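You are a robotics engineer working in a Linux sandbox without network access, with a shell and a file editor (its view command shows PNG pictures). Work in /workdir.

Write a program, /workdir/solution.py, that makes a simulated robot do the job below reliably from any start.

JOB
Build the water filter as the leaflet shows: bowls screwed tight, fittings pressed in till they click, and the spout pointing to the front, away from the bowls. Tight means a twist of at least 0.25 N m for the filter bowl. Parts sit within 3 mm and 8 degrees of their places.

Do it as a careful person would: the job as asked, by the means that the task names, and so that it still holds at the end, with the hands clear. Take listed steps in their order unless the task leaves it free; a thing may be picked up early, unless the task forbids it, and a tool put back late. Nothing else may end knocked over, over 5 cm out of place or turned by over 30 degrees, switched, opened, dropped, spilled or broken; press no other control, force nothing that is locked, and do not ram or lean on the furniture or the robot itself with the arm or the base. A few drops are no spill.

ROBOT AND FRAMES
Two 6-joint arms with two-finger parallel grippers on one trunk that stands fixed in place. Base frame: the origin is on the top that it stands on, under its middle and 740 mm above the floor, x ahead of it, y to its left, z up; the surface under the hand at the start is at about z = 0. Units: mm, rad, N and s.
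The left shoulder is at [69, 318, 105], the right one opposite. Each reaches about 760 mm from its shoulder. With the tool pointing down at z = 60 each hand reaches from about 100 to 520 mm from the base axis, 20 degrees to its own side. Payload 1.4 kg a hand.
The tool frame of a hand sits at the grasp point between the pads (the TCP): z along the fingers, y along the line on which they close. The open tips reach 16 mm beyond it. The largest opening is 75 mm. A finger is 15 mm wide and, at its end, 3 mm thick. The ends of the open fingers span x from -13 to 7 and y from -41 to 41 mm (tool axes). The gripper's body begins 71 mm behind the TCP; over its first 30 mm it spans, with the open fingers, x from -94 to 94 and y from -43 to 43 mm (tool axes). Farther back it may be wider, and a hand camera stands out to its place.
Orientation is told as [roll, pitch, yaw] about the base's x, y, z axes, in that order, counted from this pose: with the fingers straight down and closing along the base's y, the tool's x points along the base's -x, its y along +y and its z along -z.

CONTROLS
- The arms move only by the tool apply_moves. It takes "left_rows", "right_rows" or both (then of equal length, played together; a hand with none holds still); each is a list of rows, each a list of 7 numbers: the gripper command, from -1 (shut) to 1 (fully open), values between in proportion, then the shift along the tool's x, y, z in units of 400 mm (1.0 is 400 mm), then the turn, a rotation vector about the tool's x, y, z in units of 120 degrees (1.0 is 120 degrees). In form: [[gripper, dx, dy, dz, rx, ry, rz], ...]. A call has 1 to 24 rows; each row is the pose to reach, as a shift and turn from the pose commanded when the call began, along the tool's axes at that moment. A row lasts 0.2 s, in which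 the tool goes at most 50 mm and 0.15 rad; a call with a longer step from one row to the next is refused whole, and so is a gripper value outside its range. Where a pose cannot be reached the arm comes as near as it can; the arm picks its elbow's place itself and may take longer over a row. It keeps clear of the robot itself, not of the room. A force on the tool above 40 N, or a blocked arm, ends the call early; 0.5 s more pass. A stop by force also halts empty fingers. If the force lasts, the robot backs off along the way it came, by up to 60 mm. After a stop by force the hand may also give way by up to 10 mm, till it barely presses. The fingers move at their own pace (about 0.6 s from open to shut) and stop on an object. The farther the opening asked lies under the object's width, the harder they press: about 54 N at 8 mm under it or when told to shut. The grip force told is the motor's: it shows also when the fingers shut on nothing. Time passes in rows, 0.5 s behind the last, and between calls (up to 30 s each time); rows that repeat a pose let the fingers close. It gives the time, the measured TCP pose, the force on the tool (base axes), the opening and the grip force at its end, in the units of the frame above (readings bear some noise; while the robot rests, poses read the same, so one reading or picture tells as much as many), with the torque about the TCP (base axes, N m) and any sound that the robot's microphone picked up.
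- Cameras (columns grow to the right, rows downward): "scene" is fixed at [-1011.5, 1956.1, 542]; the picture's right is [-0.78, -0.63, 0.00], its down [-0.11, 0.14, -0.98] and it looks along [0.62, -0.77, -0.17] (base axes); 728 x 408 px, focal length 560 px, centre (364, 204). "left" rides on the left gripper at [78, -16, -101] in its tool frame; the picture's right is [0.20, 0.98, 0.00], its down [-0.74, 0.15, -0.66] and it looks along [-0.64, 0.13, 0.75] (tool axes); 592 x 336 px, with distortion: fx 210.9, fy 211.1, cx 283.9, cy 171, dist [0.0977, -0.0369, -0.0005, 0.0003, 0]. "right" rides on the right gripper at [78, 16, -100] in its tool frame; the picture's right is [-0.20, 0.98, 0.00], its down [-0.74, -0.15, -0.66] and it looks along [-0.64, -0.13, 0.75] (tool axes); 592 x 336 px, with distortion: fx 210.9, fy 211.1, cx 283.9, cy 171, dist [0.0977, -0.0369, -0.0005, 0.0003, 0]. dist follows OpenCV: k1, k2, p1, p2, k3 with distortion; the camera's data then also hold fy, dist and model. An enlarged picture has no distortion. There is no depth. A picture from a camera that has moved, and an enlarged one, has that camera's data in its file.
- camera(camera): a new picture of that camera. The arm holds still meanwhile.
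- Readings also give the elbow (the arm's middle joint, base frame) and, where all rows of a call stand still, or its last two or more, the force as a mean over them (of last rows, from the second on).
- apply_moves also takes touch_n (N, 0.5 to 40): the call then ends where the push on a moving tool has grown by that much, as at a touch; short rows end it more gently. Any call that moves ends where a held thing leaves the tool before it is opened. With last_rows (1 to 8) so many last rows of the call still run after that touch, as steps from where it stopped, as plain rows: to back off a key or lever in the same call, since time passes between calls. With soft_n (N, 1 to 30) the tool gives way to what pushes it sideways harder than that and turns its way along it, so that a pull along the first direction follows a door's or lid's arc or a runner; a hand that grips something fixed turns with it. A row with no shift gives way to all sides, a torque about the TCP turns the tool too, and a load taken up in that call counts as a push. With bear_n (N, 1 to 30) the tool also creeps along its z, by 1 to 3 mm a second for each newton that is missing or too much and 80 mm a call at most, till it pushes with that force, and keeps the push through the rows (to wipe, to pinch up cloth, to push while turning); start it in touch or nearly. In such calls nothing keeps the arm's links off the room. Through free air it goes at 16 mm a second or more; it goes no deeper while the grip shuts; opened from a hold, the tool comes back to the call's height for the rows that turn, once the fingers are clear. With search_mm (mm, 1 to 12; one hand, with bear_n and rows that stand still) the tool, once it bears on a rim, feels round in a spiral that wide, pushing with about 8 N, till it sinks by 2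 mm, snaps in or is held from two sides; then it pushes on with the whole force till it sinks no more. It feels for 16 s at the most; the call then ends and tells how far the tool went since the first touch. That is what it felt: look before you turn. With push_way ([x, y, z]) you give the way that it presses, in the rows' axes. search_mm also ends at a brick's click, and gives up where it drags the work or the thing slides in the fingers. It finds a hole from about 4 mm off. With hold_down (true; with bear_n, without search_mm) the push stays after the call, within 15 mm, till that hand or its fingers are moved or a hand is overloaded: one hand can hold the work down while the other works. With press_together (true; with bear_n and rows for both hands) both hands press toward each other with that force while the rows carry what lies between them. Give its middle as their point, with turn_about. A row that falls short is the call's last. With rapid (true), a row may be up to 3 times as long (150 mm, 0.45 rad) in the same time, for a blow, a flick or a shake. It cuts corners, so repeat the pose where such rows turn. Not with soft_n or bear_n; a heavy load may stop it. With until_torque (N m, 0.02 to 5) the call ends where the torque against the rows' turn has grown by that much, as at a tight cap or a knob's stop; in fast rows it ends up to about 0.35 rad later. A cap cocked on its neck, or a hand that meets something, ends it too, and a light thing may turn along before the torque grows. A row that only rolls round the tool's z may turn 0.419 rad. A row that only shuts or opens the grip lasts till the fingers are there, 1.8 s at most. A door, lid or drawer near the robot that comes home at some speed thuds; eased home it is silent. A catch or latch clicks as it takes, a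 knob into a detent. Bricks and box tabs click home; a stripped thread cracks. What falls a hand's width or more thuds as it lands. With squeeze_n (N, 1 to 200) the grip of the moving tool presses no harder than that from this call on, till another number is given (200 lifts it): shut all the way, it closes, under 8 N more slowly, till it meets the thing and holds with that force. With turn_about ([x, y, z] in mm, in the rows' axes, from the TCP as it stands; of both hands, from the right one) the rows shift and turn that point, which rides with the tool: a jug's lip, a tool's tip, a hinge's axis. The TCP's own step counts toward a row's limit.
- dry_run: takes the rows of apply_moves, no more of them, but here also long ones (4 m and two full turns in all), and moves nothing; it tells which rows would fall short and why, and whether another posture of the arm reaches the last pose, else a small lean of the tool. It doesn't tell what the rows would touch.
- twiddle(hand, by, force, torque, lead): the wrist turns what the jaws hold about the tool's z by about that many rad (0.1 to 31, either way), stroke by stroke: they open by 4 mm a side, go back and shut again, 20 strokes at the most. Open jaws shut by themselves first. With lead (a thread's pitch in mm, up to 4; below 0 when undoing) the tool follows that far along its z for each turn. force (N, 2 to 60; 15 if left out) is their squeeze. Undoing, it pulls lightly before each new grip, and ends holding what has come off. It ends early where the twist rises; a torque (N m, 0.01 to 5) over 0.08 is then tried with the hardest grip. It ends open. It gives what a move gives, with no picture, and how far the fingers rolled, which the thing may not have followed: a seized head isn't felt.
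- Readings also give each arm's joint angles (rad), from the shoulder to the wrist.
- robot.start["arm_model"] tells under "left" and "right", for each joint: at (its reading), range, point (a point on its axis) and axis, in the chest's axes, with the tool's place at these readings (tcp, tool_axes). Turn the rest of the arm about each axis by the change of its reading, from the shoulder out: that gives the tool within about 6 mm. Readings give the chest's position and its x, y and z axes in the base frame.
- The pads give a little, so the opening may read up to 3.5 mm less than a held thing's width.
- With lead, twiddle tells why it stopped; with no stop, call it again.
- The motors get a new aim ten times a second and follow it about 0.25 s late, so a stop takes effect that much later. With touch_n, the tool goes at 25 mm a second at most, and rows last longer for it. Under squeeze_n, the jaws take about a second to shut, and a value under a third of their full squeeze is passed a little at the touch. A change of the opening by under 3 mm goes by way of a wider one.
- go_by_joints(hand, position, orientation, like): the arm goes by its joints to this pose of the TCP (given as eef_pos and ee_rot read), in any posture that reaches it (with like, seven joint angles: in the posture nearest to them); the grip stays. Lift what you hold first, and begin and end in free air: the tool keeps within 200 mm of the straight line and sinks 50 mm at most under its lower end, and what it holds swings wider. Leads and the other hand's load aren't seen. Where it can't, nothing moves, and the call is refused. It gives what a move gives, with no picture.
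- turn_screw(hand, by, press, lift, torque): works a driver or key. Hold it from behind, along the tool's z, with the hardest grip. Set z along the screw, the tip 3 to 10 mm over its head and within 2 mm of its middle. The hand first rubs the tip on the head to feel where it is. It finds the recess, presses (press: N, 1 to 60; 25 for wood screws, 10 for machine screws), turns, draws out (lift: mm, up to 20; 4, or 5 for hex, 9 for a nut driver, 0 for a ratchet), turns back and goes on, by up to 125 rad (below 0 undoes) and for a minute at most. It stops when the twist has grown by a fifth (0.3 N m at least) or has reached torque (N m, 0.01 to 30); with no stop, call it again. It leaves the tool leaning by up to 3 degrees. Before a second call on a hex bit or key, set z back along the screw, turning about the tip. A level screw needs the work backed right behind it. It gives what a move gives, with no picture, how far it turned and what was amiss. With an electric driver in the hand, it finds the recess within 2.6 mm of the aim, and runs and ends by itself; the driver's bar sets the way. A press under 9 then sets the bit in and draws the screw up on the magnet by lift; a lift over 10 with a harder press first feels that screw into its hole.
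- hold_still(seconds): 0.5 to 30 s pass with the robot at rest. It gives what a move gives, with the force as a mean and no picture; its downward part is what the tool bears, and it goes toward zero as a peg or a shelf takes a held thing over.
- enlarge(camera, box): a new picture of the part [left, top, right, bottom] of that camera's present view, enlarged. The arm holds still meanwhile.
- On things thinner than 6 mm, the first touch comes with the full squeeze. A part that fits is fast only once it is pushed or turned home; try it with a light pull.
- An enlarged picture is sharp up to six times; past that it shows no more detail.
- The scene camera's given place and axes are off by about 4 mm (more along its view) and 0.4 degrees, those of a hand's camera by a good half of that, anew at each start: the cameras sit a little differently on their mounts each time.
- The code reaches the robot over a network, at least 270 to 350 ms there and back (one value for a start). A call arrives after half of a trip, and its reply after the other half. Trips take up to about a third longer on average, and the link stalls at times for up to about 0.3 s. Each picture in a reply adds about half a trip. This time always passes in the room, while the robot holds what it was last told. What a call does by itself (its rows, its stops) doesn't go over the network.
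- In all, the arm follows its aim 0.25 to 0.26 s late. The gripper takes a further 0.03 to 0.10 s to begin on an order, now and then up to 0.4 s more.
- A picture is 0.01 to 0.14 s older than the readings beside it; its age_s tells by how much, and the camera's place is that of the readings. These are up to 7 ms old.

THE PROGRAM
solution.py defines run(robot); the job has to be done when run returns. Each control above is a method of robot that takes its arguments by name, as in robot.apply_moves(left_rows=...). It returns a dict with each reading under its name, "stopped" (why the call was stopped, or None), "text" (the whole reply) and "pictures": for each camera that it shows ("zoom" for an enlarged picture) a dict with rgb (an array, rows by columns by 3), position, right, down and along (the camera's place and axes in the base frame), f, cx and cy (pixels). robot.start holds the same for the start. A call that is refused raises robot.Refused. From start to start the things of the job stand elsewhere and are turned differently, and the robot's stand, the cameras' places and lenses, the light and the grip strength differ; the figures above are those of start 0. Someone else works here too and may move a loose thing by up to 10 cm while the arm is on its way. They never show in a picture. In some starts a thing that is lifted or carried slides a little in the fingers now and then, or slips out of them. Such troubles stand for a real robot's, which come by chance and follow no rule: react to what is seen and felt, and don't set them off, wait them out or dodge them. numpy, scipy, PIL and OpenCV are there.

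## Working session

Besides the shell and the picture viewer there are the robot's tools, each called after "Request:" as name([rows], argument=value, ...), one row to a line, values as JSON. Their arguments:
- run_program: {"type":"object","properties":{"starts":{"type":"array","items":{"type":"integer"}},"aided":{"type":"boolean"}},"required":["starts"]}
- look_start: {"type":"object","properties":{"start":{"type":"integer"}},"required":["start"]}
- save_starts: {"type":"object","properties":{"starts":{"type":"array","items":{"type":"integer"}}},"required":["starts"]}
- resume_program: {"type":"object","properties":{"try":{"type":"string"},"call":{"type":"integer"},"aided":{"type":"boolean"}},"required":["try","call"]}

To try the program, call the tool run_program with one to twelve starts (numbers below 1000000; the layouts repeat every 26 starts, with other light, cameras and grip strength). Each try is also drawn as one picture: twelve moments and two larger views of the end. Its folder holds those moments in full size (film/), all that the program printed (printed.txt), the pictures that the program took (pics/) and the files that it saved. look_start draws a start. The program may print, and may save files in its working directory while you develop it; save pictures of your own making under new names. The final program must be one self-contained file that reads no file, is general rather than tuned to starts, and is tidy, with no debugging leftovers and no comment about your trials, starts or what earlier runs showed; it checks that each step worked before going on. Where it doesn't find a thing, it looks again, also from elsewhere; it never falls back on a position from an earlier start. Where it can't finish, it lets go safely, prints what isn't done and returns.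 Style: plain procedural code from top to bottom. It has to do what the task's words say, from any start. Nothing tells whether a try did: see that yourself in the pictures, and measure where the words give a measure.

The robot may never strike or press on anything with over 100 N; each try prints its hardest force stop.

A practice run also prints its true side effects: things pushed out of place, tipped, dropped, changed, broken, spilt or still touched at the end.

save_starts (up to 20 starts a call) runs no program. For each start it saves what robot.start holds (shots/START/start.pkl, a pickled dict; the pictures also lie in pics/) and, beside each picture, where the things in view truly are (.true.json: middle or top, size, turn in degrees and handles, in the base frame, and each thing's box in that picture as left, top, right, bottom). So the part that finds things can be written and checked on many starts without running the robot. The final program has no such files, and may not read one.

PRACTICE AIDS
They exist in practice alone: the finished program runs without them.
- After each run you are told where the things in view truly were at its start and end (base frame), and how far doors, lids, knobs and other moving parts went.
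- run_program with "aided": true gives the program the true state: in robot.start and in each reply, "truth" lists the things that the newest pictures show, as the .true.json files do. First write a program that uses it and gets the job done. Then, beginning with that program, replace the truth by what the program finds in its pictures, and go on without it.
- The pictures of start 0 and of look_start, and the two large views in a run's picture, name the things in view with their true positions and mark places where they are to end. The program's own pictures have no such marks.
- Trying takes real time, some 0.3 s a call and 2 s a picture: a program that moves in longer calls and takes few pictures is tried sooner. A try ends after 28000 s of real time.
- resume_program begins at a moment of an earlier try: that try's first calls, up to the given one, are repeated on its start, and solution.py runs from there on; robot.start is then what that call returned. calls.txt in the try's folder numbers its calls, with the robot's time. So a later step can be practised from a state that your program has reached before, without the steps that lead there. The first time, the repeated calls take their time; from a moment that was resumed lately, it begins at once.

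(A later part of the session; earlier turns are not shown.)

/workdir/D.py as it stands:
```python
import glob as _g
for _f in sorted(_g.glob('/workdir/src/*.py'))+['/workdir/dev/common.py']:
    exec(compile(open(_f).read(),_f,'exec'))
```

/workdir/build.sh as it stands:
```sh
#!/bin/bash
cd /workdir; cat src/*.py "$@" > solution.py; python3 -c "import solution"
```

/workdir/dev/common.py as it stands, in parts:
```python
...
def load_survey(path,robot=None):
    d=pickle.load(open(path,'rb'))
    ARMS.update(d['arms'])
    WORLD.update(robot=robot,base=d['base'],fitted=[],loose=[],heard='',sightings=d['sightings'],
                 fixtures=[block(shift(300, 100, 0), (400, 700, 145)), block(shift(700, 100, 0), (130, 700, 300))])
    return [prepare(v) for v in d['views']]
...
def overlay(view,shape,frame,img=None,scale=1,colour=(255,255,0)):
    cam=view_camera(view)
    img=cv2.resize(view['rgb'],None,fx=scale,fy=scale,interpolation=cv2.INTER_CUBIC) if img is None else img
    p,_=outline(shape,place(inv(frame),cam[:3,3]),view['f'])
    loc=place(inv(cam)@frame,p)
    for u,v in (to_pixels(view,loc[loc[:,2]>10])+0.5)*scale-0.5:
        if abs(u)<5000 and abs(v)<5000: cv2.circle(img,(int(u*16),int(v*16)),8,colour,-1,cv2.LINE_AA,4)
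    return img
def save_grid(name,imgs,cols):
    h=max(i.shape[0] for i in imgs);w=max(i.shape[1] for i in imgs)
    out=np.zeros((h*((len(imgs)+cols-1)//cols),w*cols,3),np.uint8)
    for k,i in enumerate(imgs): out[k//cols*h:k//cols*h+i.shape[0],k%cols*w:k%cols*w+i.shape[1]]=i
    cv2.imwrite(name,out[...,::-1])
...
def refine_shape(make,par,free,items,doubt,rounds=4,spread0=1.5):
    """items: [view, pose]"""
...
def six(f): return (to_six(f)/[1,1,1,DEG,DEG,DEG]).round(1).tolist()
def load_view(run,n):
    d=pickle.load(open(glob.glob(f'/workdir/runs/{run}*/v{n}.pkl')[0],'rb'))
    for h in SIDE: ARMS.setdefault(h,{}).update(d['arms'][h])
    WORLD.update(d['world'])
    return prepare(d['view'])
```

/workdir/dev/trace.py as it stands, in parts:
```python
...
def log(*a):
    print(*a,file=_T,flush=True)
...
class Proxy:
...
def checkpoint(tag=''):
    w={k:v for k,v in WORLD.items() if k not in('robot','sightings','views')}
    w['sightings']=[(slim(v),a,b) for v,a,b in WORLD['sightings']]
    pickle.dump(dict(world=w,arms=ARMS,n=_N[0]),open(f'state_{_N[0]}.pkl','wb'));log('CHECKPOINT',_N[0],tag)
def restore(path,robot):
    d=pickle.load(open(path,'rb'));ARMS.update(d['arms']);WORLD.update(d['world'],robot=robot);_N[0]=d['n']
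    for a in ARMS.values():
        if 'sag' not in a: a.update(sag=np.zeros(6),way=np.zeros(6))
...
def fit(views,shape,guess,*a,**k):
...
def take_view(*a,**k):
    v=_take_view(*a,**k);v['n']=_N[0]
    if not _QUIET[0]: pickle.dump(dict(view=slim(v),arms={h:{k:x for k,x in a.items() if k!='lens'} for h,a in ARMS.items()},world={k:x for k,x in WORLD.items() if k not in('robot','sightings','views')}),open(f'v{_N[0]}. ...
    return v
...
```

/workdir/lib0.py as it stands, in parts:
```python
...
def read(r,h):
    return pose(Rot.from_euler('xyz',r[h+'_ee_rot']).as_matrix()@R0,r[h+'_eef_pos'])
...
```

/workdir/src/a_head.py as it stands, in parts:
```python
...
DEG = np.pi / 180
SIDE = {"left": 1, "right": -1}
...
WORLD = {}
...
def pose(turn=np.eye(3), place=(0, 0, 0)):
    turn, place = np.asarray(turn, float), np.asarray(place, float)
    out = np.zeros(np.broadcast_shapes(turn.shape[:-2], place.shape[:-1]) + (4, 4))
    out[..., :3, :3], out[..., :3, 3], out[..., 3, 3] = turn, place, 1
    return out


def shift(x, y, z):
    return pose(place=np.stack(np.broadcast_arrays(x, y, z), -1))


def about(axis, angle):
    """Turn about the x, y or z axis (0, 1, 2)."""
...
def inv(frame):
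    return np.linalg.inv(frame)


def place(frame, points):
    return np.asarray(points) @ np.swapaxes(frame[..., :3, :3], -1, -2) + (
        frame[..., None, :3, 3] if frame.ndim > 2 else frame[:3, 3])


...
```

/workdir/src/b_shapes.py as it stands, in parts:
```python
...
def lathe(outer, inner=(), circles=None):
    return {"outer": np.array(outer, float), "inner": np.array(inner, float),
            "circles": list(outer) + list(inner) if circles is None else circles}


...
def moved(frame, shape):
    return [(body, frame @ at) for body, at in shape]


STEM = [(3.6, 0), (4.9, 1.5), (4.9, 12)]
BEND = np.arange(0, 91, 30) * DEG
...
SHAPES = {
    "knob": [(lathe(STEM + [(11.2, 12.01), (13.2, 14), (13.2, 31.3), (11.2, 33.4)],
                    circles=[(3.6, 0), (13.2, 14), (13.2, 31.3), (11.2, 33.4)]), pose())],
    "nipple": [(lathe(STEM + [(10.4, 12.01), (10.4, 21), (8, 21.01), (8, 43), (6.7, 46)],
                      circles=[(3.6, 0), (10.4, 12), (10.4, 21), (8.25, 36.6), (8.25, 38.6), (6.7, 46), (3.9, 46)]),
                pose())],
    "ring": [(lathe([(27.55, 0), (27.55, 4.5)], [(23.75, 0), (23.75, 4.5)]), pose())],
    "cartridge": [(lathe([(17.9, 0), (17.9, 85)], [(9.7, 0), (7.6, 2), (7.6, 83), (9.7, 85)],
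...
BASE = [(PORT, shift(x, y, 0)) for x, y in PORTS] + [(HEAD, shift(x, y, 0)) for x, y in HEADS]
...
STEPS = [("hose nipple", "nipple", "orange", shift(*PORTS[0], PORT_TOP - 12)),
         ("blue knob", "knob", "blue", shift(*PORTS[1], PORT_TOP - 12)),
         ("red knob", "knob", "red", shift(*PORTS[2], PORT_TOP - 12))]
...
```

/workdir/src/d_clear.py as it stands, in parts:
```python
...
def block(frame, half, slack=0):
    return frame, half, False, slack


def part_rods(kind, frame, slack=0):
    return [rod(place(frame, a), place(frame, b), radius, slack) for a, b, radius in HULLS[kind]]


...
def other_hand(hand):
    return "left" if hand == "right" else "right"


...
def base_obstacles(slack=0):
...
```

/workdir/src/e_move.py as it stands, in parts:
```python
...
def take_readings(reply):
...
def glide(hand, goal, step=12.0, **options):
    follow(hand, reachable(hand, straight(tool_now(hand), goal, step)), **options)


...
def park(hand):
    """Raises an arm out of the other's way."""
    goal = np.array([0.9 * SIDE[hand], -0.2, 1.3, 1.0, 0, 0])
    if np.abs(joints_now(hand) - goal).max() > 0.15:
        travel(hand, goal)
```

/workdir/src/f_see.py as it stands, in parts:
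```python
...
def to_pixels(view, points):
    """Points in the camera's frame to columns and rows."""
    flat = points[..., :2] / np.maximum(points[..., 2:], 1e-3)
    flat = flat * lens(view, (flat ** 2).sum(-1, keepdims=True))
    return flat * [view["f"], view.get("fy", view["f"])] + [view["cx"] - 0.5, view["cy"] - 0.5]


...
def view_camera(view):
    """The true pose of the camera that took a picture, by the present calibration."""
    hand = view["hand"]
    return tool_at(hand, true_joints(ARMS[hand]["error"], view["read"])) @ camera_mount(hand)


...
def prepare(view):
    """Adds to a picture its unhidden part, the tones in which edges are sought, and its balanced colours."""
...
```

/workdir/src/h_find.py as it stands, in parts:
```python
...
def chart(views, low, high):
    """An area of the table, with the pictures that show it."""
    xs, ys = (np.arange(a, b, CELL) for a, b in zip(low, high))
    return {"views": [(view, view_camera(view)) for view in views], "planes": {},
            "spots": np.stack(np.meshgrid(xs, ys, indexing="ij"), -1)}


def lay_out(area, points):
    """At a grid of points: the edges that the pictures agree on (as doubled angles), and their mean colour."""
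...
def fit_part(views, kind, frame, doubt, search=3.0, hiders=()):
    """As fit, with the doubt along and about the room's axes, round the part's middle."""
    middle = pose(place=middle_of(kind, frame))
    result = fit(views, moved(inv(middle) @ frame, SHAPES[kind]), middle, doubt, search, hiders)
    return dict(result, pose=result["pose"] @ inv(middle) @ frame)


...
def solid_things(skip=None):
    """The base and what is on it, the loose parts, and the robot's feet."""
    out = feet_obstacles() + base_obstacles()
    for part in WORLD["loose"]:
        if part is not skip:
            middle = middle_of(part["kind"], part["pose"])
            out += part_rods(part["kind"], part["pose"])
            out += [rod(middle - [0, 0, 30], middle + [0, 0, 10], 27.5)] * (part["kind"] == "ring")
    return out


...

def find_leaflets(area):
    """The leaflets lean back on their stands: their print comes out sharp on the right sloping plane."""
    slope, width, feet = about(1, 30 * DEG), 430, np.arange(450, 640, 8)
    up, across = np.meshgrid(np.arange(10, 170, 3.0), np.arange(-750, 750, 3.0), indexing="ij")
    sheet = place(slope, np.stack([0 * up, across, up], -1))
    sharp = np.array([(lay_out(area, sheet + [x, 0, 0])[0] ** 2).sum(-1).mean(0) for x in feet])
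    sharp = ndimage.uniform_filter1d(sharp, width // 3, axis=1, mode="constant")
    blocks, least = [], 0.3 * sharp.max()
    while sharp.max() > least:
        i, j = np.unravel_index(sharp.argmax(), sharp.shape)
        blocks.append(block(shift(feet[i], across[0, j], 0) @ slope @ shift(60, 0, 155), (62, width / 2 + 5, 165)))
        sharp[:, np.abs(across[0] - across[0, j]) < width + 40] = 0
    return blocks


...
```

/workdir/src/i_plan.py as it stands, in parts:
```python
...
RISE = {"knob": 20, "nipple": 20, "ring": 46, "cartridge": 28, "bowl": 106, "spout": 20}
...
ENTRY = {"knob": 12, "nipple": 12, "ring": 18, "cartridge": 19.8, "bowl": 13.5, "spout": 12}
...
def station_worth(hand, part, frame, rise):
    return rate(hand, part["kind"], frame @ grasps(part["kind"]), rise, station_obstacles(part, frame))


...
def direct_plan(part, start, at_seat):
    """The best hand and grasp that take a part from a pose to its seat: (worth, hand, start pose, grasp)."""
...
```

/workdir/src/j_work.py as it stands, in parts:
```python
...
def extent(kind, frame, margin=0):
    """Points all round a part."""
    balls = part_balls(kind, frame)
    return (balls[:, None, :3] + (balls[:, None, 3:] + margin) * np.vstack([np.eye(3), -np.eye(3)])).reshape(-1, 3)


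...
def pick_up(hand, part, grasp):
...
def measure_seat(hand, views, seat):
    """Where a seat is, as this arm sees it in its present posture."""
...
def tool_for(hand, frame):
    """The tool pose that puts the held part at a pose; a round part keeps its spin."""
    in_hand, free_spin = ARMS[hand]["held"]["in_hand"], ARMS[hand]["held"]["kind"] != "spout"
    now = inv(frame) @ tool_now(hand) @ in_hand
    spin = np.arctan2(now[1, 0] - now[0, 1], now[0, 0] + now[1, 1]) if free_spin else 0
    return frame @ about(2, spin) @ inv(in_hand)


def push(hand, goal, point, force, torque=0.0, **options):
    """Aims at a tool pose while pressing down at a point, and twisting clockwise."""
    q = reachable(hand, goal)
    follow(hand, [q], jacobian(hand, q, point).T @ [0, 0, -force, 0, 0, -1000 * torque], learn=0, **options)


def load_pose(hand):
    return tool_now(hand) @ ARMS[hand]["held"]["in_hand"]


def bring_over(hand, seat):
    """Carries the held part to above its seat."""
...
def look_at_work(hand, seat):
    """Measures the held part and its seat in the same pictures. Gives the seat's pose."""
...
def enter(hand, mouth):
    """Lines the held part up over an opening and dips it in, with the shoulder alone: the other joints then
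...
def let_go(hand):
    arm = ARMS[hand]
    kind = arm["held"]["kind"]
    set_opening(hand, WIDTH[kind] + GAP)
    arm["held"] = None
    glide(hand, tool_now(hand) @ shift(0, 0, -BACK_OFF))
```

View /workdir/tmp/m.png

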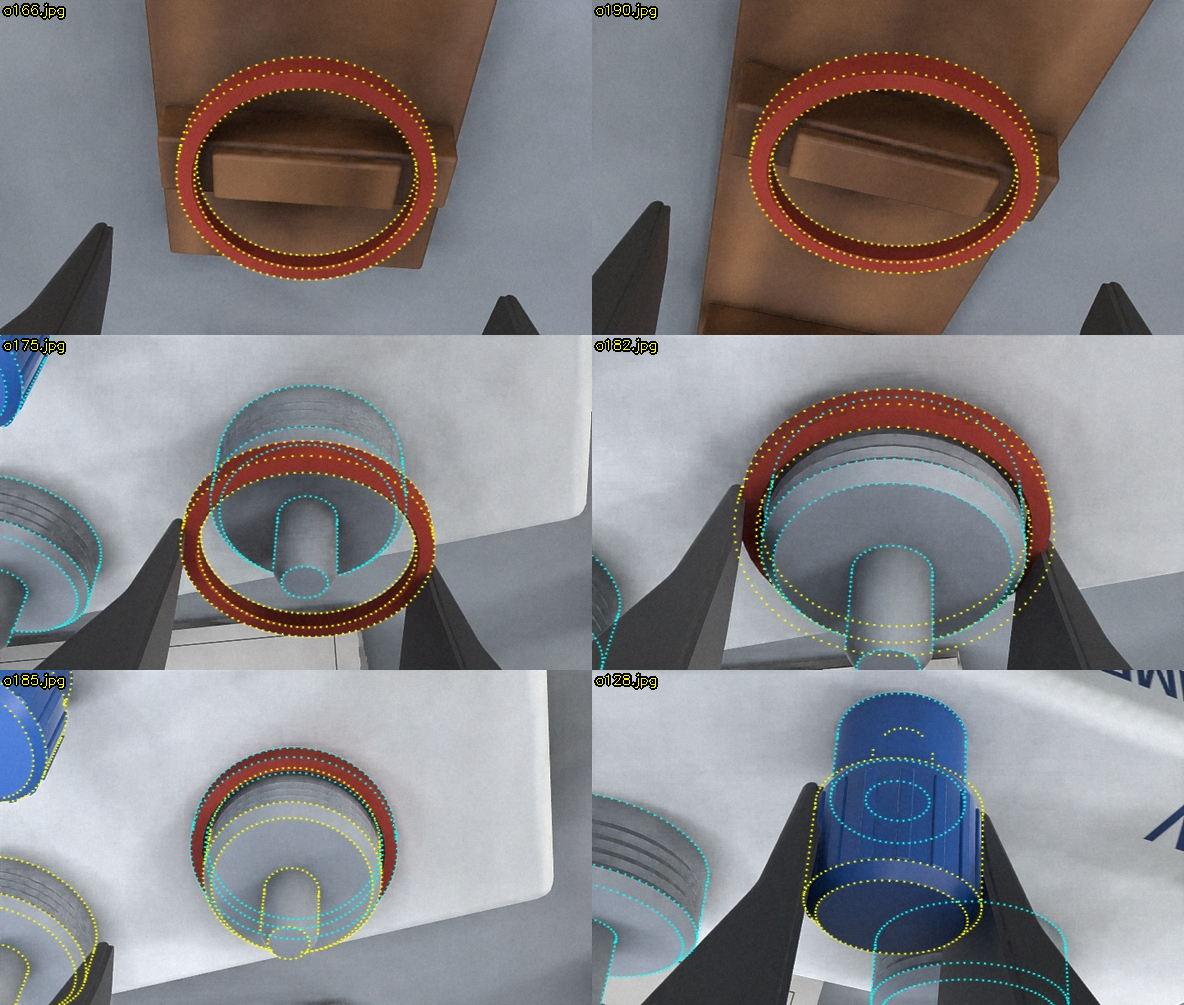

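```bash
cd /workdir && python3 - <<'EOF'
import json,glob
for k in (1,3):
  seen=set()
  for f in glob.glob(f'shots/{k}/pics/*.true.json'):
    for t in json.load(open(f))['things']:
        if t['name'] not in seen and ('board' in t['name'] or 'block' in t['name'] or 'spout' in t['name']): seen.add(t['name']);print(k,t)
EOF
cat >> dev/common.py <<'EOF'
def pinned(run,nz,nw,seat,kind,held=True):
    w=load_view(run,nw) if nw else None;v=load_view(run,nz)
    f=WORLD['base']@seat;hid=part_rods(kind,f)
    for s in (4,2,1.2,1): r=fit([v]+([w] if w else []),moved(inv(seat),BASE),f,(8,8,8,.03,.03,.03),s,hid);f=r['pose']
    return v,f
EOF
cat > t.py <<'EOF'
from D import *
def knob(r=13,rt=11,zt=33,zs=31,zb=14,rb=13,tip=3.6,zc=1.5,rs=4.9,z0=0):
    return [(lathe([(tip,z0),(rs,zc),(rs,12),(rb-2,12.01),(rb,zb),(r,zs),(rt,zt)],circles=[(tip,z0),(rs,zc),(rb,zb),(r,zs),(rt,zt)]),pose())]
items=[]
for nz,nw,k,nh in ((128,127,1,121),(155,154,2,146),(131,132,1,0),(158,159,2,0)):
    v,f=pinned('017',nz,nw,STEPS[k][3],'knob');items.append([v,f])
    if nh:
        u=load_view('017',nh);items.append([u,view_camera(u)@inv(view_camera(v))@f])
par=dict(r=13,rt=11,zt=33,zs=31,zb=14,rb=13,tip=3.6,zc=1.5,rs=4.9,z0=0)
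par=refine_shape(knob,par,['r','rt','zt','zs','zb','rb'],[items[i] for i in (0,2,4,5)],(.03,.03,.03,1e-3,1e-3,1e-3),5)
sh=knob(**par);ims=[]
for v,f in items:
    r=fit_part([v],'knob',f,(5,5,5,.05,.05,.05),1.5);r2=fit([v],sh,f,(5,5,5,.05,.05,.05),1.5);print(six(inv(f)@r['pose']),six(inv(f)@r2['pose']))
    im=overlay(v,sh,f,scale=2);c=to_pixels(v,place(inv(view_camera(v))@f,[0,0,18]))*2;x,y=int(c[0]),int(c[1])
    ims.append(np.clip(255*(im[max(y-260,0):y+260,x-200:x+200]/255.)**.6,0,255).astype(np.uint8))
save_grid('tmp/m.png',ims,3)
EOF
python3 t.py
```

```text
1 {'name': 'spout', 'centre': [238.0, -130.0, 73.0], 'size': [27.0, 72.0, 131.0], 'yaw': 0.0, 'tilt': 0, 'foot_top_z': [7.0, 139.0], 'box': [410, 234, 457, 321]}
3 {'name': 'spout', 'centre': [178.0, -142.0, 11.0], 'size': [27.0, 72.0, 131.0], 'yaw': 16.0, 'tilt': 95, 'foot_top_z': [-8.0, 30.0], 'box': [390, 344, 450, 382]}
0.382 {'r': 13.18, 'rt': 11.01, 'zt': 33.55, 'zs': 31.35, 'zb': 14.0, 'rb': 13.04}
0.587 {'r': 13.21, 'rt': 10.97, 'zt': 33.52, 'zs': 31.42, 'zb': 13.49, 'rb': 12.88}
0.648 {'r': 13.2, 'rt': 10.95, 'zt': 33.51, 'zs': 31.45, 'zb': 13.38, 'rb': 12.84}
0.679 {'r': 13.17, 'rt': 10.96, 'zt': 33.49, 'zs': 31.48, 'zb': 13.34, 'rb': 12.83}
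0.702 {'r': 13.13, 'rt': 10.96, 'zt': 33.48, 'zs': 31.51, 'zb': 13.33, 'rb': 12.84}
  sd [0.03, 0.03, 0.04, 0.04, 0.08, 0.05]
[0.2, -1.4, 0.5, -1.1, -0.2, -0.0] [-0.0, -0.2, 0.1, -0.1, 0.1, 0.0]
[-0.5, 0.9, -0.5, 0.0, 0.2, -0.0] [-0.6, 1.3, -0.6, 0.7, 0.6, 0.0]
[1.1, -1.6, 0.9, -0.5, -0.2, -0.0] [0.0, -0.2, 0.3, 0.6, 0.5, 0.0]
[-0.4, 0.6, -0.3, 0.4, 0.4, 0.0] [-0.4, 0.6, -0.1, 1.0, 0.6, 0.0]
[0.4, -0.2, -0.2, -1.0, -0.8, 0.0] [-0.1, 0.2, -0.2, -0.0, -0.0, 0.0]
[0.5, -0.1, -0.4, -1.1, -1.1, 0.0] [-0.1, 0.0, -0.1, -0.3, 0.0, 0.0]
```

View /workdir/tmp/m.png

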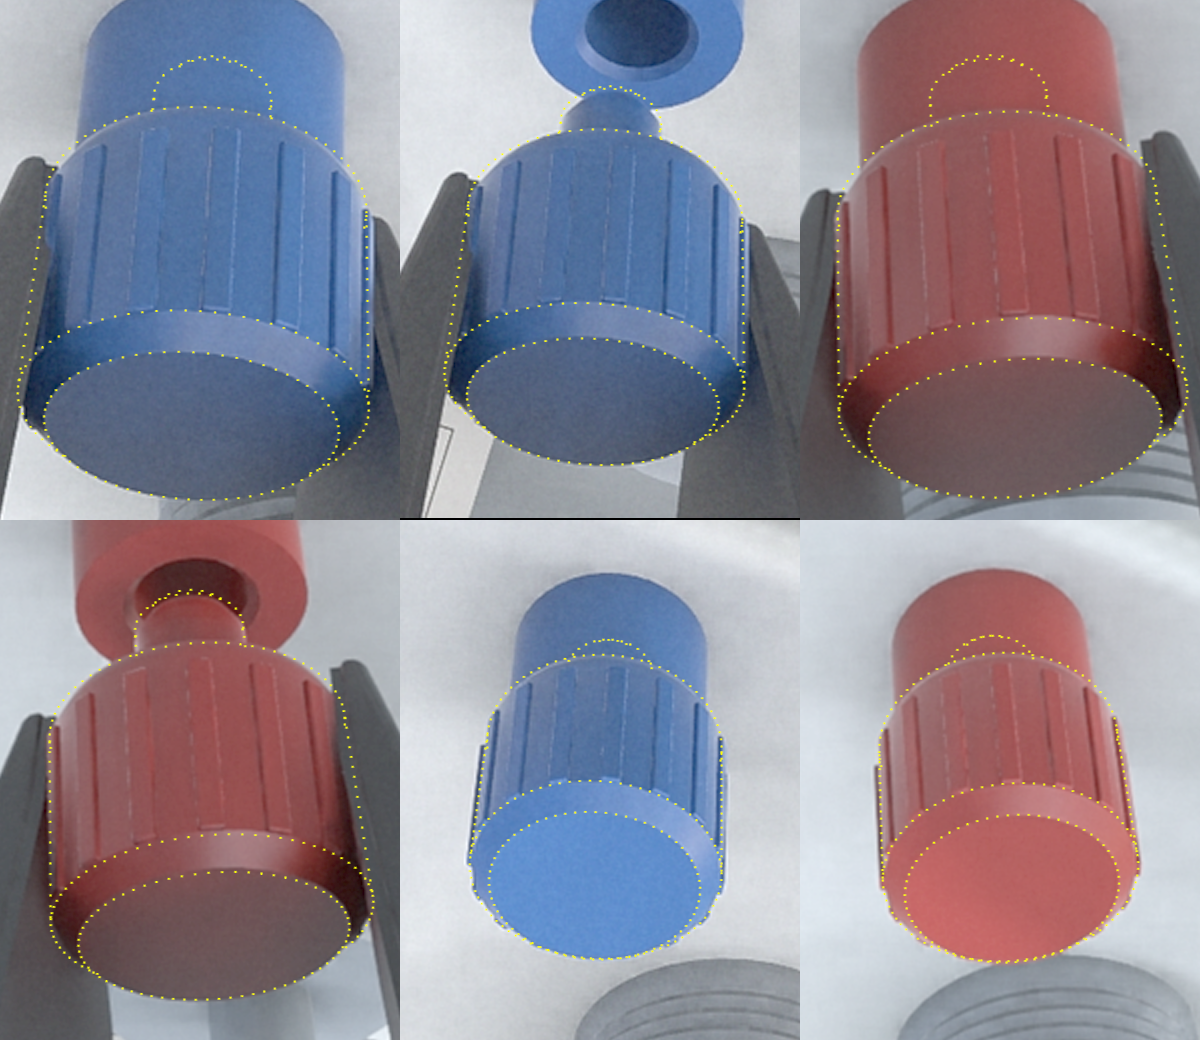

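```bash
cd /workdir && cat > t.py <<'EOF'
from D import *
up=shift(0,0,.5)
def knob(r=13.1,rt=11,zt=33,zs=31,zb=12.85,rb=12.85,tip=3.6,zc=1.5,rs=4.9):
    return [(lathe([(tip,0),(rs,zc),(rs,11.5),(rb-1.3,11.51),(rb,zb),(r,zs),(rt,zt)],circles=[(tip,0),(rb,zb),(r,zs),(rt,zt)]),pose())]
items=[]
for nz,nw,k,nh in ((128,127,1,121),(155,154,2,146)):
    v,f=pinned('017',nz,nw,STEPS[k][3],'knob');f=f@up
    u=load_view('017',nh);items.append([u,view_camera(u)@inv(view_camera(v))@f])
    v=u;f=items[-1][1]
    print(six(inv(f)@fit([v],knob(),f,(5,5,5,.05,.05,.05),1.5)['pose']))
par=dict(tip=3.6,zc=1.5,rs=4.9)
par=refine_shape(knob,par,['tip','rs'],items,(.2,.2,.2,1e-2,1e-2,1e-3),4)
ims=[]
def show(v,sh,f,z=18):
    im=overlay(v,sh,f,scale=2);c=to_pixels(v,place(inv(view_camera(v))@f,[0,0,z]))*2;x,y=int(c[0]),int(c[1])
    ims.append(np.clip(255*(im[max(y-290,0):y+290,x-190:x+190]/255.)**.6,0,255).astype(np.uint8))
for v,f in items: show(v,knob(**par),f)
def nip(rc=10.4,z1=11.5,z2=20.5,r=8,zo1=36.1,zo2=38.1,ro=8.25,rt=6.7,zt=45.5,ri=3.9,zs=42.5):
    return [(lathe([(3.6,0),(4.9,1.5),(4.9,z1),(rc,z1+.01),(rc,z2),(r,z2+.01),(r,zs),(rt,zt)],circles=[(3.6,0),(rc,z1),(rc,z2),(ro,zo1),(ro,zo2),(rt,zt),(ri,zt)]),pose())]
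items=[]
for nz in (105,109):
    v,f=pinned('014',nz,0,STEPS[0][3],'nipple');items.append([v,f@up])
u=load_view('014',96);v,f=items[0];hand_item=[u,view_camera(u)@inv(view_camera(v))@f]
par=dict(rc=10.4,z1=11.5,z2=20.5,r=8,zo1=36.1,zo2=38.1,ro=8.25,rt=6.7,zt=45.5,ri=3.9,zs=42.5)
par=refine_shape(nip,par,[k for k in par if k!='zs'],items,(.05,.05,.05,1e-3,1e-3,1e-3),5)
for v,f in items+[hand_item]:
    print(six(inv(f)@fit([v],nip(**par),f,(5,5,5,.05,.05,.05),1.5)['pose']),six(inv(f)@fit([v],SHAPES['nipple'],f,(5,5,5,.05,.05,.05),1.5)['pose']));show(v,nip(**par),f,24)
save_grid('tmp/m.png',ims,3)
EOF
python3 t.py
```

```text
[-0.3, 0.8, -0.4, 0.4, 0.3, -0.0]
[-0.0, -0.1, 0.1, 0.7, 0.5, -0.0]
0.829 {'tip': 3.57, 'rs': 5.0}
0.822 {'tip': 3.57, 'rs': 5.01}
0.827 {'tip': 3.58, 'rs': 5.06}
0.827 {'tip': 3.58, 'rs': 5.08}
  sd [0.14, 0.14]
0.713 {'rc': 10.44, 'z1': 11.56, 'z2': 20.65, 'r': 8.09, 'zo1': 36.18, 'zo2': 38.15, 'ro': 8.26, 'rt': 6.57, 'zt': 45.33, 'ri': 3.95}
0.835 {'rc': 10.46, 'z1': 11.51, 'z2': 20.67, 'r': 8.11, 'zo1': 36.18, 'zo2': 38.27, 'ro': 8.28, 'rt': 6.52, 'zt': 45.33, 'ri': 3.97}
0.885 {'rc': 10.42, 'z1': 11.38, 'z2': 20.61, 'r': 8.08, 'zo1': 36.1, 'zo2': 38.21, 'ro': 8.25, 'rt': 6.48, 'zt': 45.33, 'ri': 3.97}
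0.884 {'rc': 10.41, 'z1': 11.34, 'z2': 20.61, 'r': 8.07, 'zo1': 36.03, 'zo2': 38.16, 'ro': 8.22, 'rt': 6.45, 'zt': 45.33, 'ri': 3.97}
0.897 {'rc': 10.41, 'z1': 11.32, 'z2': 20.61, 'r': 8.07, 'zo1': 35.98, 'zo2': 38.13, 'ro': 8.19, 'rt': 6.45, 'zt': 45.32, 'ri': 3.97}
  sd [0.03, 0.12, 0.11, 0.05, 0.14, 0.13, 0.06, 0.05, 0.08, 0.05]
[0.1, 0.3, 0.1, 0.6, -0.3, 0.0] [0.3, 0.9, -1.3, 0.3, -0.0, -0.0]
[0.1, -0.2, -0.1, -0.4, -0.1, -0.0] [0.1, -0.2, -0.7, -0.5, -0.1, 0.0]
[0.4, 0.8, -0.3, 1.1, -0.6, -0.0] [0.5, 1.3, -1.6, 0.6, -0.3, -0.0]
```

View /workdir/tmp/m.png

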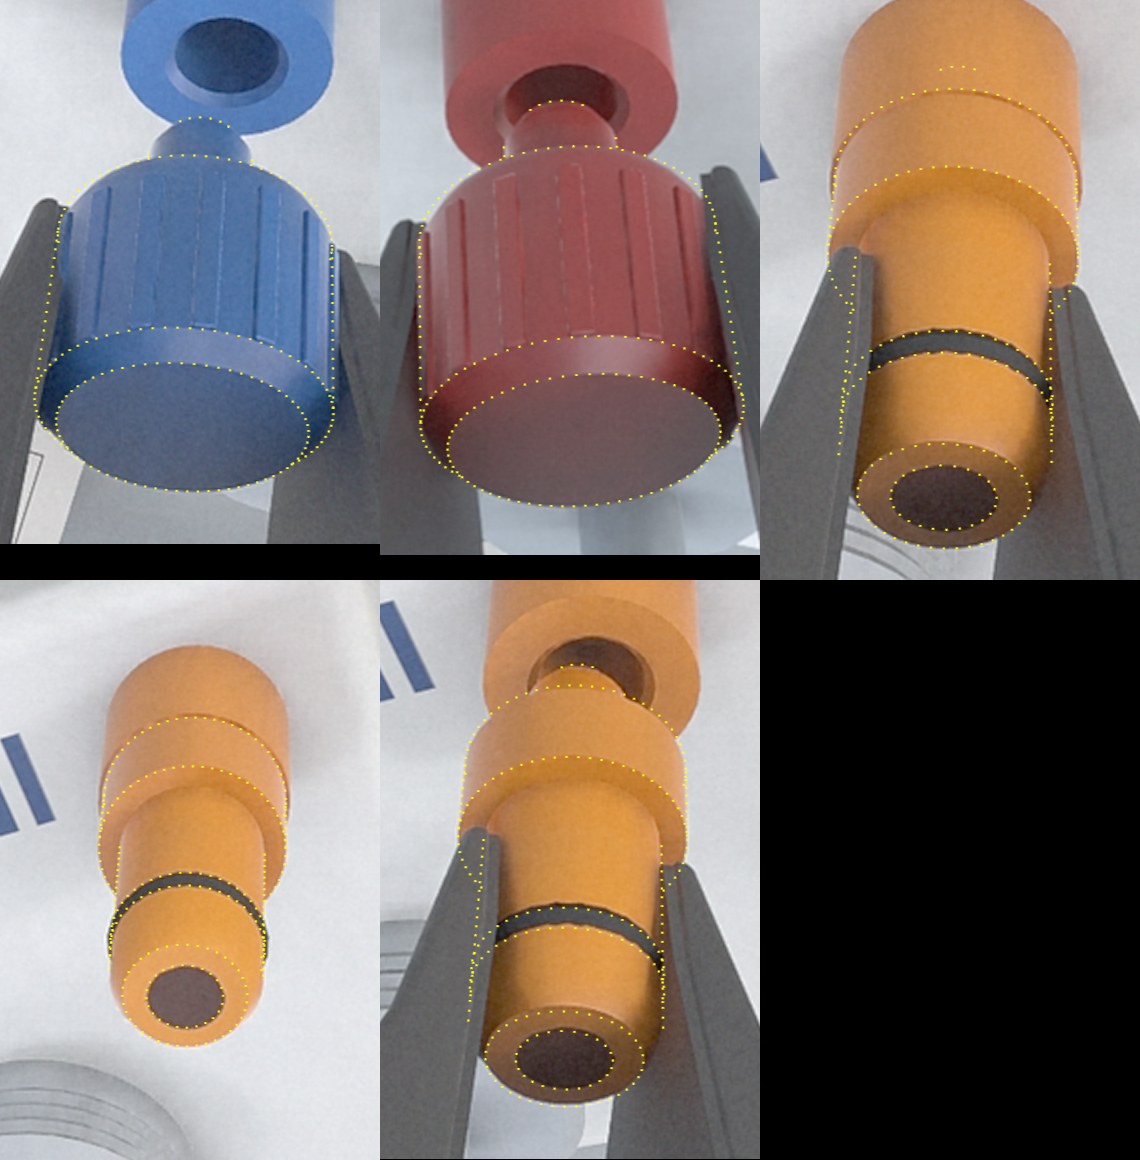

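```bash
cd /workdir && python3 - <<'EOF'
s=open('src/b_shapes.py').read()
a=s.index('    "knob": [(lathe(');b=s.index('    "ring": [(lathe')
s=s[:a]+'''    "knob": [(lathe(STEM + [(12, 12.01), (12.85, 12.85), (13.1, 31), (11, 33)],
                    circles=[(3.6, 0), (12.85, 12.85), (13.1, 31), (11, 33)]), pose())],
    "nipple": [(lathe(STEM + [(10.4, 12.01), (10.4, 21.25), (8.07, 21.26), (8.07, 42.1), (6.45, 46)],
                      circles=[(3.6, 0), (10.4, 12), (10.4, 21.25), (8.2, 36.65), (8.2, 38.8), (6.45, 46), (4, 46)]),
                pose())],
'''+s[b:]
s=s.replace("STEM = [(3.6, 0), (4.9, 1.5), (4.9, 12)]","STEM = [(3.6, 0), (5, 1.5), (5, 12)]")
open('src/b_shapes.py','w').write(s)
EOF
cat > t.py <<'EOF'
from D import *
for k in (0,1,2,3,4,9,12,14,22,25):
    views=load_survey(f'tmp/start{k}/survey.pkl');st=pickle.load(open(f'tmp/stock{k}.pkl','rb'))
    o=[];R=[p['pose'][:3,3] for p in st['loose'] if p['kind']=='ring']
    line=np.linalg.svd(R-np.mean(R,0))[2][0];ref=np.arctan2(line[1],line[0])+np.pi/2
    for c in R:
        g=np.stack(np.meshgrid(np.arange(-20,21,1.5),np.arange(-20,21,1.5),[4],indexing='ij'),-1)[:,:,0]
        area=chart(views,(0,0),(4,4))
        e=lay_out(area,g+c)[0][np.hypot(g[...,0],g[...,1])<19].mean(0)
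        ang=np.arctan2(-e[1],-e[0])/2
        o.append('%5.1f/%.2f z%.0f'%(((ang-ref)/DEG+90)%180-90,np.hypot(*e),c[2]))
    print(k,*o,[ (np.round(f[1])).tolist() for f in st['fixtures'] if f[1][2]<20])
EOF
python3 t.py
```

```text
0 -88.7/0.26 z20 -88.7/0.26 z20 -88.7/0.26 z20 [[22.0, 49.0, 18.0], [23.0, 88.0, 18.0], [123.0, 33.0, 18.0], [18.0, 106.0, 18.0]]
1   0.1/0.26 z21  -0.5/0.28 z22   0.2/0.26 z21 [[32.0, 72.0, 18.0], [32.0, 58.0, 18.0], [32.0, 38.0, 18.0], [87.0, 22.0, 18.0], [55.0, 54.0, 18.0], [36.0, 22.0, 18.0]]
2  87.7/0.33 z22  87.7/0.33 z22  87.7/0.33 z22 [[125.0, 34.0, 18.0], [31.0, 37.0, 18.0], [23.0, 87.0, 18.0], [23.0, 52.0, 18.0], [55.0, 53.0, 18.0], [22.0, 68.0, 18.0]]
3   1.0/0.29 z21  -0.3/0.25 z21  -1.0/0.27 z22 [[21.0, 34.0, 18.0], [124.0, 33.0, 18.0], [30.0, 33.0, 18.0], [68.0, 22.0, 18.0], [89.0, 22.0, 18.0], [55.0, 51.0, 18.0], [18.0, 44.0, 18.0]]
4   0.6/0.27 z21   0.1/0.27 z22   0.1/0.27 z22 [[23.0, 87.0, 18.0], [26.0, 43.0, 18.0], [33.0, 124.0, 18.0], [55.0, 52.0, 18.0]]
9   0.4/0.24 z21  -0.5/0.28 z21   1.0/0.26 z21 [[124.0, 33.0, 18.0], [96.0, 55.0, 18.0], [89.0, 23.0, 18.0]]
12   0.5/0.25 z21  -1.0/0.26 z21  -0.3/0.27 z20 [[89.0, 23.0, 18.0], [19.0, 108.0, 18.0], [59.0, 31.0, 18.0], [71.0, 31.0, 18.0], [42.0, 29.0, 18.0], [30.0, 22.0, 18.0]]
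14   1.2/0.29 z20   1.8/0.23 z21   1.4/0.29 z21 [[33.0, 101.0, 18.0], [19.0, 51.0, 18.0], [88.0, 23.0, 18.0], [39.0, 27.0, 18.0]]
22   0.4/0.26 z21   0.5/0.27 z20   1.4/0.26 z21 [[101.0, 33.0, 18.0], [28.0, 32.0, 18.0], [23.0, 46.0, 18.0], [18.0, 56.0, 18.0], [23.0, 87.0, 18.0], [56.0, 55.0, 18.0]]
25   0.6/0.29 z20   1.2/0.27 z17   1.9/0.22 z21 [[32.0, 124.0, 18.0], [19.0, 148.0, 18.0], [74.0, 23.0, 18.0], [52.0, 22.0, 18.0]]
```

```bash
cd /workdir && python3 - <<'EOF'
s=open('src/h_find.py').read()
s=s.replace("middle + [0, 0, 10], 27.5)]","middle + [0, 0, 10], 34)]")
s=s.replace('''def find_leaflets(area):''','''def ring_stand(area, ring):
    """A ring waits on a bar across a board. The bar's edges show through it and tell its direction."""
    grid = np.stack(np.meshgrid(np.arange(-14, 15, 1.5), np.arange(-14, 15, 1.5), 4, indexing="ij"), -1)[:, :, 0]
    doubled = lay_out(area, grid + ring[:3, 3])[0].mean((0, 1))
    frame = shift(*ring[:2, 3], 0) @ about(2, np.arctan2(-doubled[1], -doubled[0]) / 2)
    return [block(frame, (34, 8, 21)), block(frame, (34, 45, 9))] if ring[2, 3] > 13 else []


def find_leaflets(area):''')
open('src/h_find.py','w').write(s)
EOF
cat > dev/m1.py <<'EOF'
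def run(robot):
    robot=Proxy(robot)
    restore('/workdir/runs/017_start1/state_186.pkl',robot)
    views=[prepare(v) for v in pickle.load(open('/workdir/tmp/start1/survey.pkl','rb'))['views']]
    area=chart(views,(0,0),(4,4))
    WORLD['fixtures']=[f for f in WORLD['fixtures'] if f[1][2]>=20 or f[0][1,3]<80]+[b for p in WORLD['loose'] if p['kind']=='ring' for b in ring_stand(area,p['pose'])]
    _QUIET[0]=False
    take_readings(robot.start)
    for name,kind,colour,seat in STEPS[len(WORLD['fitted']):10]:
        best=None
        for part in [p for p in WORLD['loose'] if (p['kind'],p['colour'])==(kind,colour)]:
            at={h:station_worth(h,part,WORLD['base']@seat@shift(0,0,6*(kind=='ring')),RISE[kind]) for h in SIDE}
            pl=direct_plan(part,part['pose'],at)
            if best is None or pl[0]>best[0][0]: best=pl,part
        (w,hand,f,g),part=best
        log('PLAN',name,w,hand,six(g));park(other_hand(hand))
        pick_up(hand,part,g);checkpoint()
        bring_over(hand,seat)
        S=WORLD['base']@seat
        def rel(): return six(inv(S)@load_pose(hand))[:3]
        if kind=='bowl':
            S=look_at_work(hand,seat);log('at',rel());checkpoint();return
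        glide(hand,tool_for(hand,S@shift(0,0,ENTRY[kind]+9)))
        S=look_at_work(hand,seat);log('at',rel());checkpoint()
        ok=enter(hand,S@shift(0,0,ENTRY[kind]));log('entered',ok,rel())
        if not ok: print(name,'not in');take_view(hand,extent(kind,S,10));return
        now=inv(S)@load_pose(hand)
        goal=tool_for(hand,S@shift(now[0,3],now[1,3],6 if kind=='ring' else 0));glide(hand,goal,3,learn=0);log('at',rel())
        for F in {'ring':(),'cartridge':(3,)}.get(kind,(5,9,13,18,24)):
            if WORLD['heard']: break
            push(hand,goal,S[:3,3],F,rest=3);log('F',F,rel(),WORLD['heard'])
        WORLD['heard']=''
        if kind!='ring':
            push(hand,goal,S[:3,3],1);log('0',rel())
            look_at_work(hand,seat)
        let_go(hand)
        v=take_view(hand,extent(kind,S,10));S2=measure_seat(hand,[take_view(hand),v],seat);fit_part([v],kind,S2,(1,1,3,.02,.02,.02),2,base_obstacles())
        WORLD['fitted'].append(dict(kind=kind,seat=seat));checkpoint()
EOF
./build.sh dev/trace.py dev/m1.py
cat > tr.sh <<'EOF'
#!/bin/bash
# tr.sh run [from-pattern]
f=$(ls -d runs/$1*/trace.txt|head -1)
grep -v "^    miss\|enlarge\|camera\|^travel\|^measure_\|^look_at\|^settle" $f | cut -c1-200 | sed -e 's/ M=\[[^]]*\]//' -e 's/apply //' -e 's/ g=[0-9.-]*//' -e 's/ t=[0-9]*//' -e 's/, /,/g'
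EOF
chmod +x tr.sh
```

```text
(no output)
```

Request:
resume_program(try="017_start1", call=186)

```text
start 1: the program ran to its end; ended at 560 s after 108 calls; force stops 0; side effects: wf ceramic is still touched; picture: runs/018_start1/film.png
truly, at the start (base frame, mm): filter base middle [450.0, 97.0, 36.0], turned -84.0 degrees; seal ring middle [208.0, 310.0, 23.0], turned 96.0 degrees; sediment cartridge middle [425.0, 373.0, 43.0], turned 42.0 degrees; seal ring middle [218.0, 224.0, 23.0], turned 96.0 degrees; carbon cartridge middle [330.0, 285.0, 43.0], turned -50.0 degrees; seal ring middle [227.0, 139.0, 23.0], turned 96.0 degrees; ceramic cartridge middle [558.0, 303.0, 43.0], turned 84.0 degrees; filter bowl middle [306.0, -191.0, 54.0], turned 71.0 degrees; filter bowl middle [406.0, -180.0, 54.0], turned 107.0 degrees; filter bowl middle [490.0, -134.0, 54.0], turned 76.0 degrees; hose nipple middle [184.0, -25.0, 23.0], turned 154.0 degrees; blue knob middle [134.0, -100.0, 17.0], turned 115.0 degrees; red knob middle [309.0, 16.0, 17.0], turned 68.0 degrees; spout middle [238.0, -130.0, 73.0], turned 0.0 degrees; corner post middle [410.0, -260.0, 50.0], turned 90.0 degrees; glass peg middle [454.0, -260.0, 60.0], turned 90.0 degrees
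truly, at the end (base frame, mm): filter base middle [450.0, 97.0, 36.0], turned -84.0 degrees; seal ring middle [481.0, 12.0, 37.0], turned 23.0 degrees; sediment cartridge middle [462.0, 187.0, 95.0], turned 51.0 degrees; seal ring middle [471.0, 100.0, 37.0], turned 73.0 degrees; carbon cartridge middle [471.0, 99.0, 95.0], turned -40.0 degrees; seal ring middle [462.0, 187.0, 37.0], turned 164.0 degrees; ceramic cartridge middle [480.0, 12.0, 113.0], turned 27.0 degrees; filter bowl middle [306.0, -191.0, 54.0], turned 71.0 degrees; filter bowl middle [406.0, -180.0, 54.0], turned 107.0 degrees; filter bowl middle [490.0, -134.0, 54.0], turned 76.0 degrees; hose nipple middle [396.0, 224.0, 59.0], turned -169.0 degrees; blue knob middle [405.0, 137.0, 53.0], turned -159.0 degrees; red knob middle [415.0, 49.0, 53.0], turned 13.0 degrees; spout middle [238.0, -130.0, 73.0], turned 0.0 degrees; filter leaflet middle [650.0, -23.0, 133.0], turned -90.0 degrees; fittings block middle [238.0, -40.0, 10.0], turned -90.0 degrees
ceramic cartridge not in
```

```bash
cd /workdir && ./tr.sh 018 | grep -n PLAN; ./tr.sh 018 | awk '/PLAN sediment/{p=1} p' | grep -v "fit 2v.*d=\[-\?0.0"
```

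```text
1:PLAN seal ring 2 0.6553835883812995 left [-1.8,-0.6,13.2,-27.8,157.8,4.9]
38:PLAN seal ring 3 0.6363090426642114 left [-2.9,-1.7,12.9,-39.6,147.9,9.7]
75:PLAN sediment cartridge 0.8096757176799642 left [-0.6,0.7,65.5,65.2,139.8,-16.0]
121:PLAN carbon cartridge 0.8102658732795639 left [-0.7,0.6,65.5,52.6,144.4,-12.9]
166:PLAN ceramic cartridge 0.7922439308457447 left [-0.8,-0.4,65.5,-39.6,147.9,9.7]
PLAN sediment cartridge 0.8096757176799642 left [-0.6,0.7,65.5,65.2,139.8,-16.0]
pick_up left cartridge
  #229 l n=13 p=[408.2,398.9,143.6] F=[5.3,2.0,2.7] w=52.8
  #230 l n=5 p=[408.8,397.2,123.6] F=[5.7,2.1,2.3] w=52.8
    fit 1v 1b s=0.81 n=271 d=[-0.6,0.5,2.7,-0.6,-0.5,0.2]
    fit 1v 1b s=0.82 n=271 d=[-0.0,0.0,0.0,-0.0,-0.0,-0.0]
  #232 l n=5 p=[415.2,384.5,93.2] F=[0.4,1.4,2.8] w=52.8
    fit 1v 1b s=0.77 n=305 d=[0.1,0.0,-1.2,-0.1,0.3,-0.1]
    fit 1v 1b s=0.77 n=305 d=[0.0,-0.0,-0.0,0.0,0.0,-0.0]
  #234 l n=7 p=[426.9,371.8,64.8] F=[-0.6,2.0,1.6] w=52.8
  #235 l n=4 p=[427.1,371.7,64.6] F=[-0.7,1.4,3.9] w=34.8
  #236 l n=6 p=[424.8,371.8,92.8] F=[-0.2,-0.4,-2.4] w=34.8
CHECKPOINT 236 
bring_over left
  #237 l n=6 p=[457.1,256.6,231.2] F=[0.1,0.8,-3.6] w=34.8
  #238 l n=8 p=[465.5,185.8,149.8] F=[-0.6,1.4,1.0] w=34.8
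  #239 l n=3 p=[466.5,190.7,144.9] F=[5.5,-1.1,1.2] w=34.8
    fit 1v 1b s=0.73 n=189 d=[-0.1,1.4,0.7,0.1,0.5,-0.1]
    fit 1v 1b s=0.73 n=190 d=[-0.0,0.0,0.0,0.0,0.0,-0.0]
    fit 2v 13b s=0.63 n=1213 d=[-0.1,0.2,0.6,-0.2,-0.1,0.0]
at [-2.6,1.5,26.4]
CHECKPOINT 241 
enter left
  #242 l n=7 p=[464.1,185.8,145.5] F=[5.7,-0.2,2.7] w=34.8
  #243 l n=8 p=[464.8,185.4,134.0] F=[0.2,-1.0,2.3] w=34.8
entered True [0.5,-0.5,15.6]
  #244 l n=8 p=[463.4,185.6,118.3] F=[6.8,-0.1,1.6] w=34.8
at [-0.0,-0.3,-0.1]
push left 3
  #245 l n=4 p=[463.9,187.7,117.3] F=[-4.7,0.5,0.0] w=34.8
F 3 [0.1,-0.8,-1.1] 
push left 1
  #246 l n=3 p=[464.1,187.8,117.5] F=[-4.4,1.5,-2.5] w=34.8
0 [0.3,-0.6,-0.9]
    fit 1v 1b s=0.78 n=225 d=[0.0,-0.0,0.1,-0.0,0.0,0.0]
    fit 1v 1b s=0.78 n=225 d=[0.0,-0.0,-0.0,-0.0,-0.0,0.0]
    fit 2v 13b s=0.63 n=1315 d=[0.4,-0.4,0.0,-0.5,-0.1,0.0]
let_go left
  #249 l n=4 p=[462.8,187.9,116.5] F=[-3.9,1.0,-1.9] w=52.8
  #250 l n=8 p=[438.8,207.9,174.1] F=[-0.7,-1.1,-2.4] w=52.8
    fit 2v 13b s=0.61 n=1412 d=[0.3,0.1,0.5,-0.4,-0.2,-0.1]
    fit 1v 1b s=0.74 n=269 d=[-1.6,0.1,0.7,-0.0,-0.7,0.0]
CHECKPOINT 252 
PLAN carbon cartridge 0.8102658732795639 left [-0.7,0.6,65.5,52.6,144.4,-12.9]
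pick_up left cartridge
  #253 l n=9 p=[306.3,303.3,126.1] F=[3.7,-1.3,2.6] w=52.8
    fit 1v 1b s=0.86 n=266 d=[0.5,-0.1,0.5,-0.1,-0.2,-0.9]
    fit 1v 1b s=0.86 n=263 d=[0.0,-0.0,-0.0,0.0,0.0,-0.1]
  #255 l n=5 p=[319.3,294.0,91.8] F=[-0.2,1.6,2.5] w=52.8
    fit 1v 1b s=0.86 n=302 d=[-0.1,0.1,-0.2,-0.1,0.1,2.1]
    fit 1v 1b s=0.86 n=302 d=[0.0,-0.0,-0.0,0.0,-0.0,-2.5]
  #257 l n=6 p=[332.2,285.3,65.7] F=[0.0,1.2,2.4] w=52.8
  #258 l n=4 p=[332.1,285.2,65.3] F=[-0.9,2.7,5.1] w=34.0
  #259 l n=6 p=[329.3,285.1,92.1] F=[0.3,1.0,-3.9] w=34.0
CHECKPOINT 259 
bring_over left
  #260 l n=10 p=[523.5,191.7,311.4] F=[-4.8,3.1,-4.4] w=34.0
  #261 l n=12 p=[471.5,98.2,148.1] F=[-0.8,1.8,-0.8] w=34.0
  #262 l n=3 p=[474.5,99.9,147.4] F=[6.3,-2.7,2.7] w=34.0
    fit 1v 1b s=0.85 n=184 d=[-0.2,1.3,0.5,-0.0,0.2,0.0]
    fit 1v 1b s=0.85 n=184 d=[-0.0,0.0,0.0,0.0,0.0,-0.0]
at [1.0,0.6,27.2]
CHECKPOINT 264 
enter left
  #265 l n=7 p=[471.4,99.0,146.7] F=[6.8,-3.7,3.6] w=34.0
  #266 l n=8 p=[472.2,98.7,135.5] F=[-0.6,0.7,0.7] w=34.0
entered True [-0.4,-0.7,15.3]
  #267 l n=8 p=[472.3,98.7,120.4] F=[6.7,-2.6,0.4] w=34.0
at [-0.7,0.3,0.3]
push left 3
  #268 l n=4 p=[471.8,98.5,119.3] F=[6.0,-2.5,3.2] w=34.0
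F 3 [-0.5,-0.2,-0.8] 
push left 1
  #269 l n=3 p=[472.1,98.8,119.6] F=[0.3,0.5,-3.5] w=34.0
0 [-0.7,0.2,-0.5]
    fit 1v 1b s=0.80 n=218 d=[0.0,-0.1,-0.1,-0.1,-0.0,0.0]
    fit 1v 1b s=0.79 n=218 d=[-0.0,-0.0,0.0,-0.0,0.0,0.0]
    fit 2v 14b s=0.53 n=1163 d=[-0.3,0.1,0.4,-0.2,-0.2,0.1]
let_go left
  #272 l n=4 p=[470.2,98.1,119.8] F=[-1.5,1.5,-2.9] w=53.1
  #273 l n=8 p=[443.6,112.7,181.3] F=[-0.7,0.8,-3.4] w=53.1
    fit 2v 14b s=0.56 n=1232 d=[0.1,-0.4,0.7,0.0,0.1,0.4]
    fit 1v 1b s=0.87 n=259 d=[0.1,0.2,-0.3,-0.1,-0.1,-0.0]
CHECKPOINT 275 
PLAN ceramic cartridge 0.7922439308457447 left [-0.8,-0.4,65.5,-39.6,147.9,9.7]
pick_up left cartridge
  #276 l n=5 p=[552.9,146.7,254.8] F=[-6.2,0.4,-4.9] w=53.1
  #277 l n=12 p=[530.7,290.5,125.4] F=[-0.1,0.2,1.8] w=53.1
    fit 1v 1b s=0.85 n=264 d=[-0.7,1.4,-0.8,0.0,0.4,1.7]
    fit 1v 1b s=0.85 n=267 d=[0.0,0.0,-0.0,-0.0,0.0,-0.9]
  #279 l n=5 p=[543.1,298.0,92.5] F=[1.4,-1.7,2.1] w=53.1
    fit 1v 1b s=0.82 n=302 d=[0.2,0.2,-0.4,0.1,-0.1,0.1]
    fit 1v 1b s=0.83 n=302 d=[0.0,0.0,-0.0,0.0,0.0,0.2]
  #281 l n=6 p=[556.8,304.2,64.6] F=[1.2,-1.2,0.8] w=53.1
  #282 l n=4 p=[557.0,304.4,64.5] F=[3.2,-1.9,6.7] w=35.1
  #283 l n=6 p=[553.6,303.7,89.1] F=[-8.5,0.7,-3.5] w=35.1
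CHECKPOINT 283 
bring_over left
  #284 l n=5 p=[528.8,333.0,174.6] F=[-0.6,-0.4,-4.2] w=35.1
  #285 l n=10 p=[565.0,127.3,207.5] F=[-6.8,4.2,-5.6] w=35.1
  #286 l n=10 p=[480.3,11.4,151.6] F=[-7.3,6.4,-5.3] w=35.1
  #287 l n=3 p=[480.0,12.7,146.1] F=[4.6,-2.8,0.7] w=35.1
    fit 1v 1b s=0.82 n=191 d=[-0.1,0.0,0.0,0.1,0.5,-0.1]
    fit 1v 1b s=0.83 n=192 d=[-0.0,0.0,0.0,0.0,0.0,-0.0]
    fit 2v 15b s=0.65 n=493 d=[-0.3,0.7,0.5,0.1,-0.1,0.6]
at [-1.8,-3.0,26.0]
CHECKPOINT 289 
enter left
  #290 l n=7 p=[481.5,12.2,141.9] F=[6.8,-4.4,2.8] w=35.1
  #291 l n=7 p=[483.2,11.2,144.2] F=[8.9,-5.6,2.7] w=35.1
  #292 l n=7 p=[481.6,11.6,144.0] F=[8.5,-5.3,2.7] w=35.1
  #293 l n=8 p=[481.5,11.4,137.1] F=[-0.5,1.7,-0.1] w=35.1
entered False [-0.5,-0.5,17.1]
```

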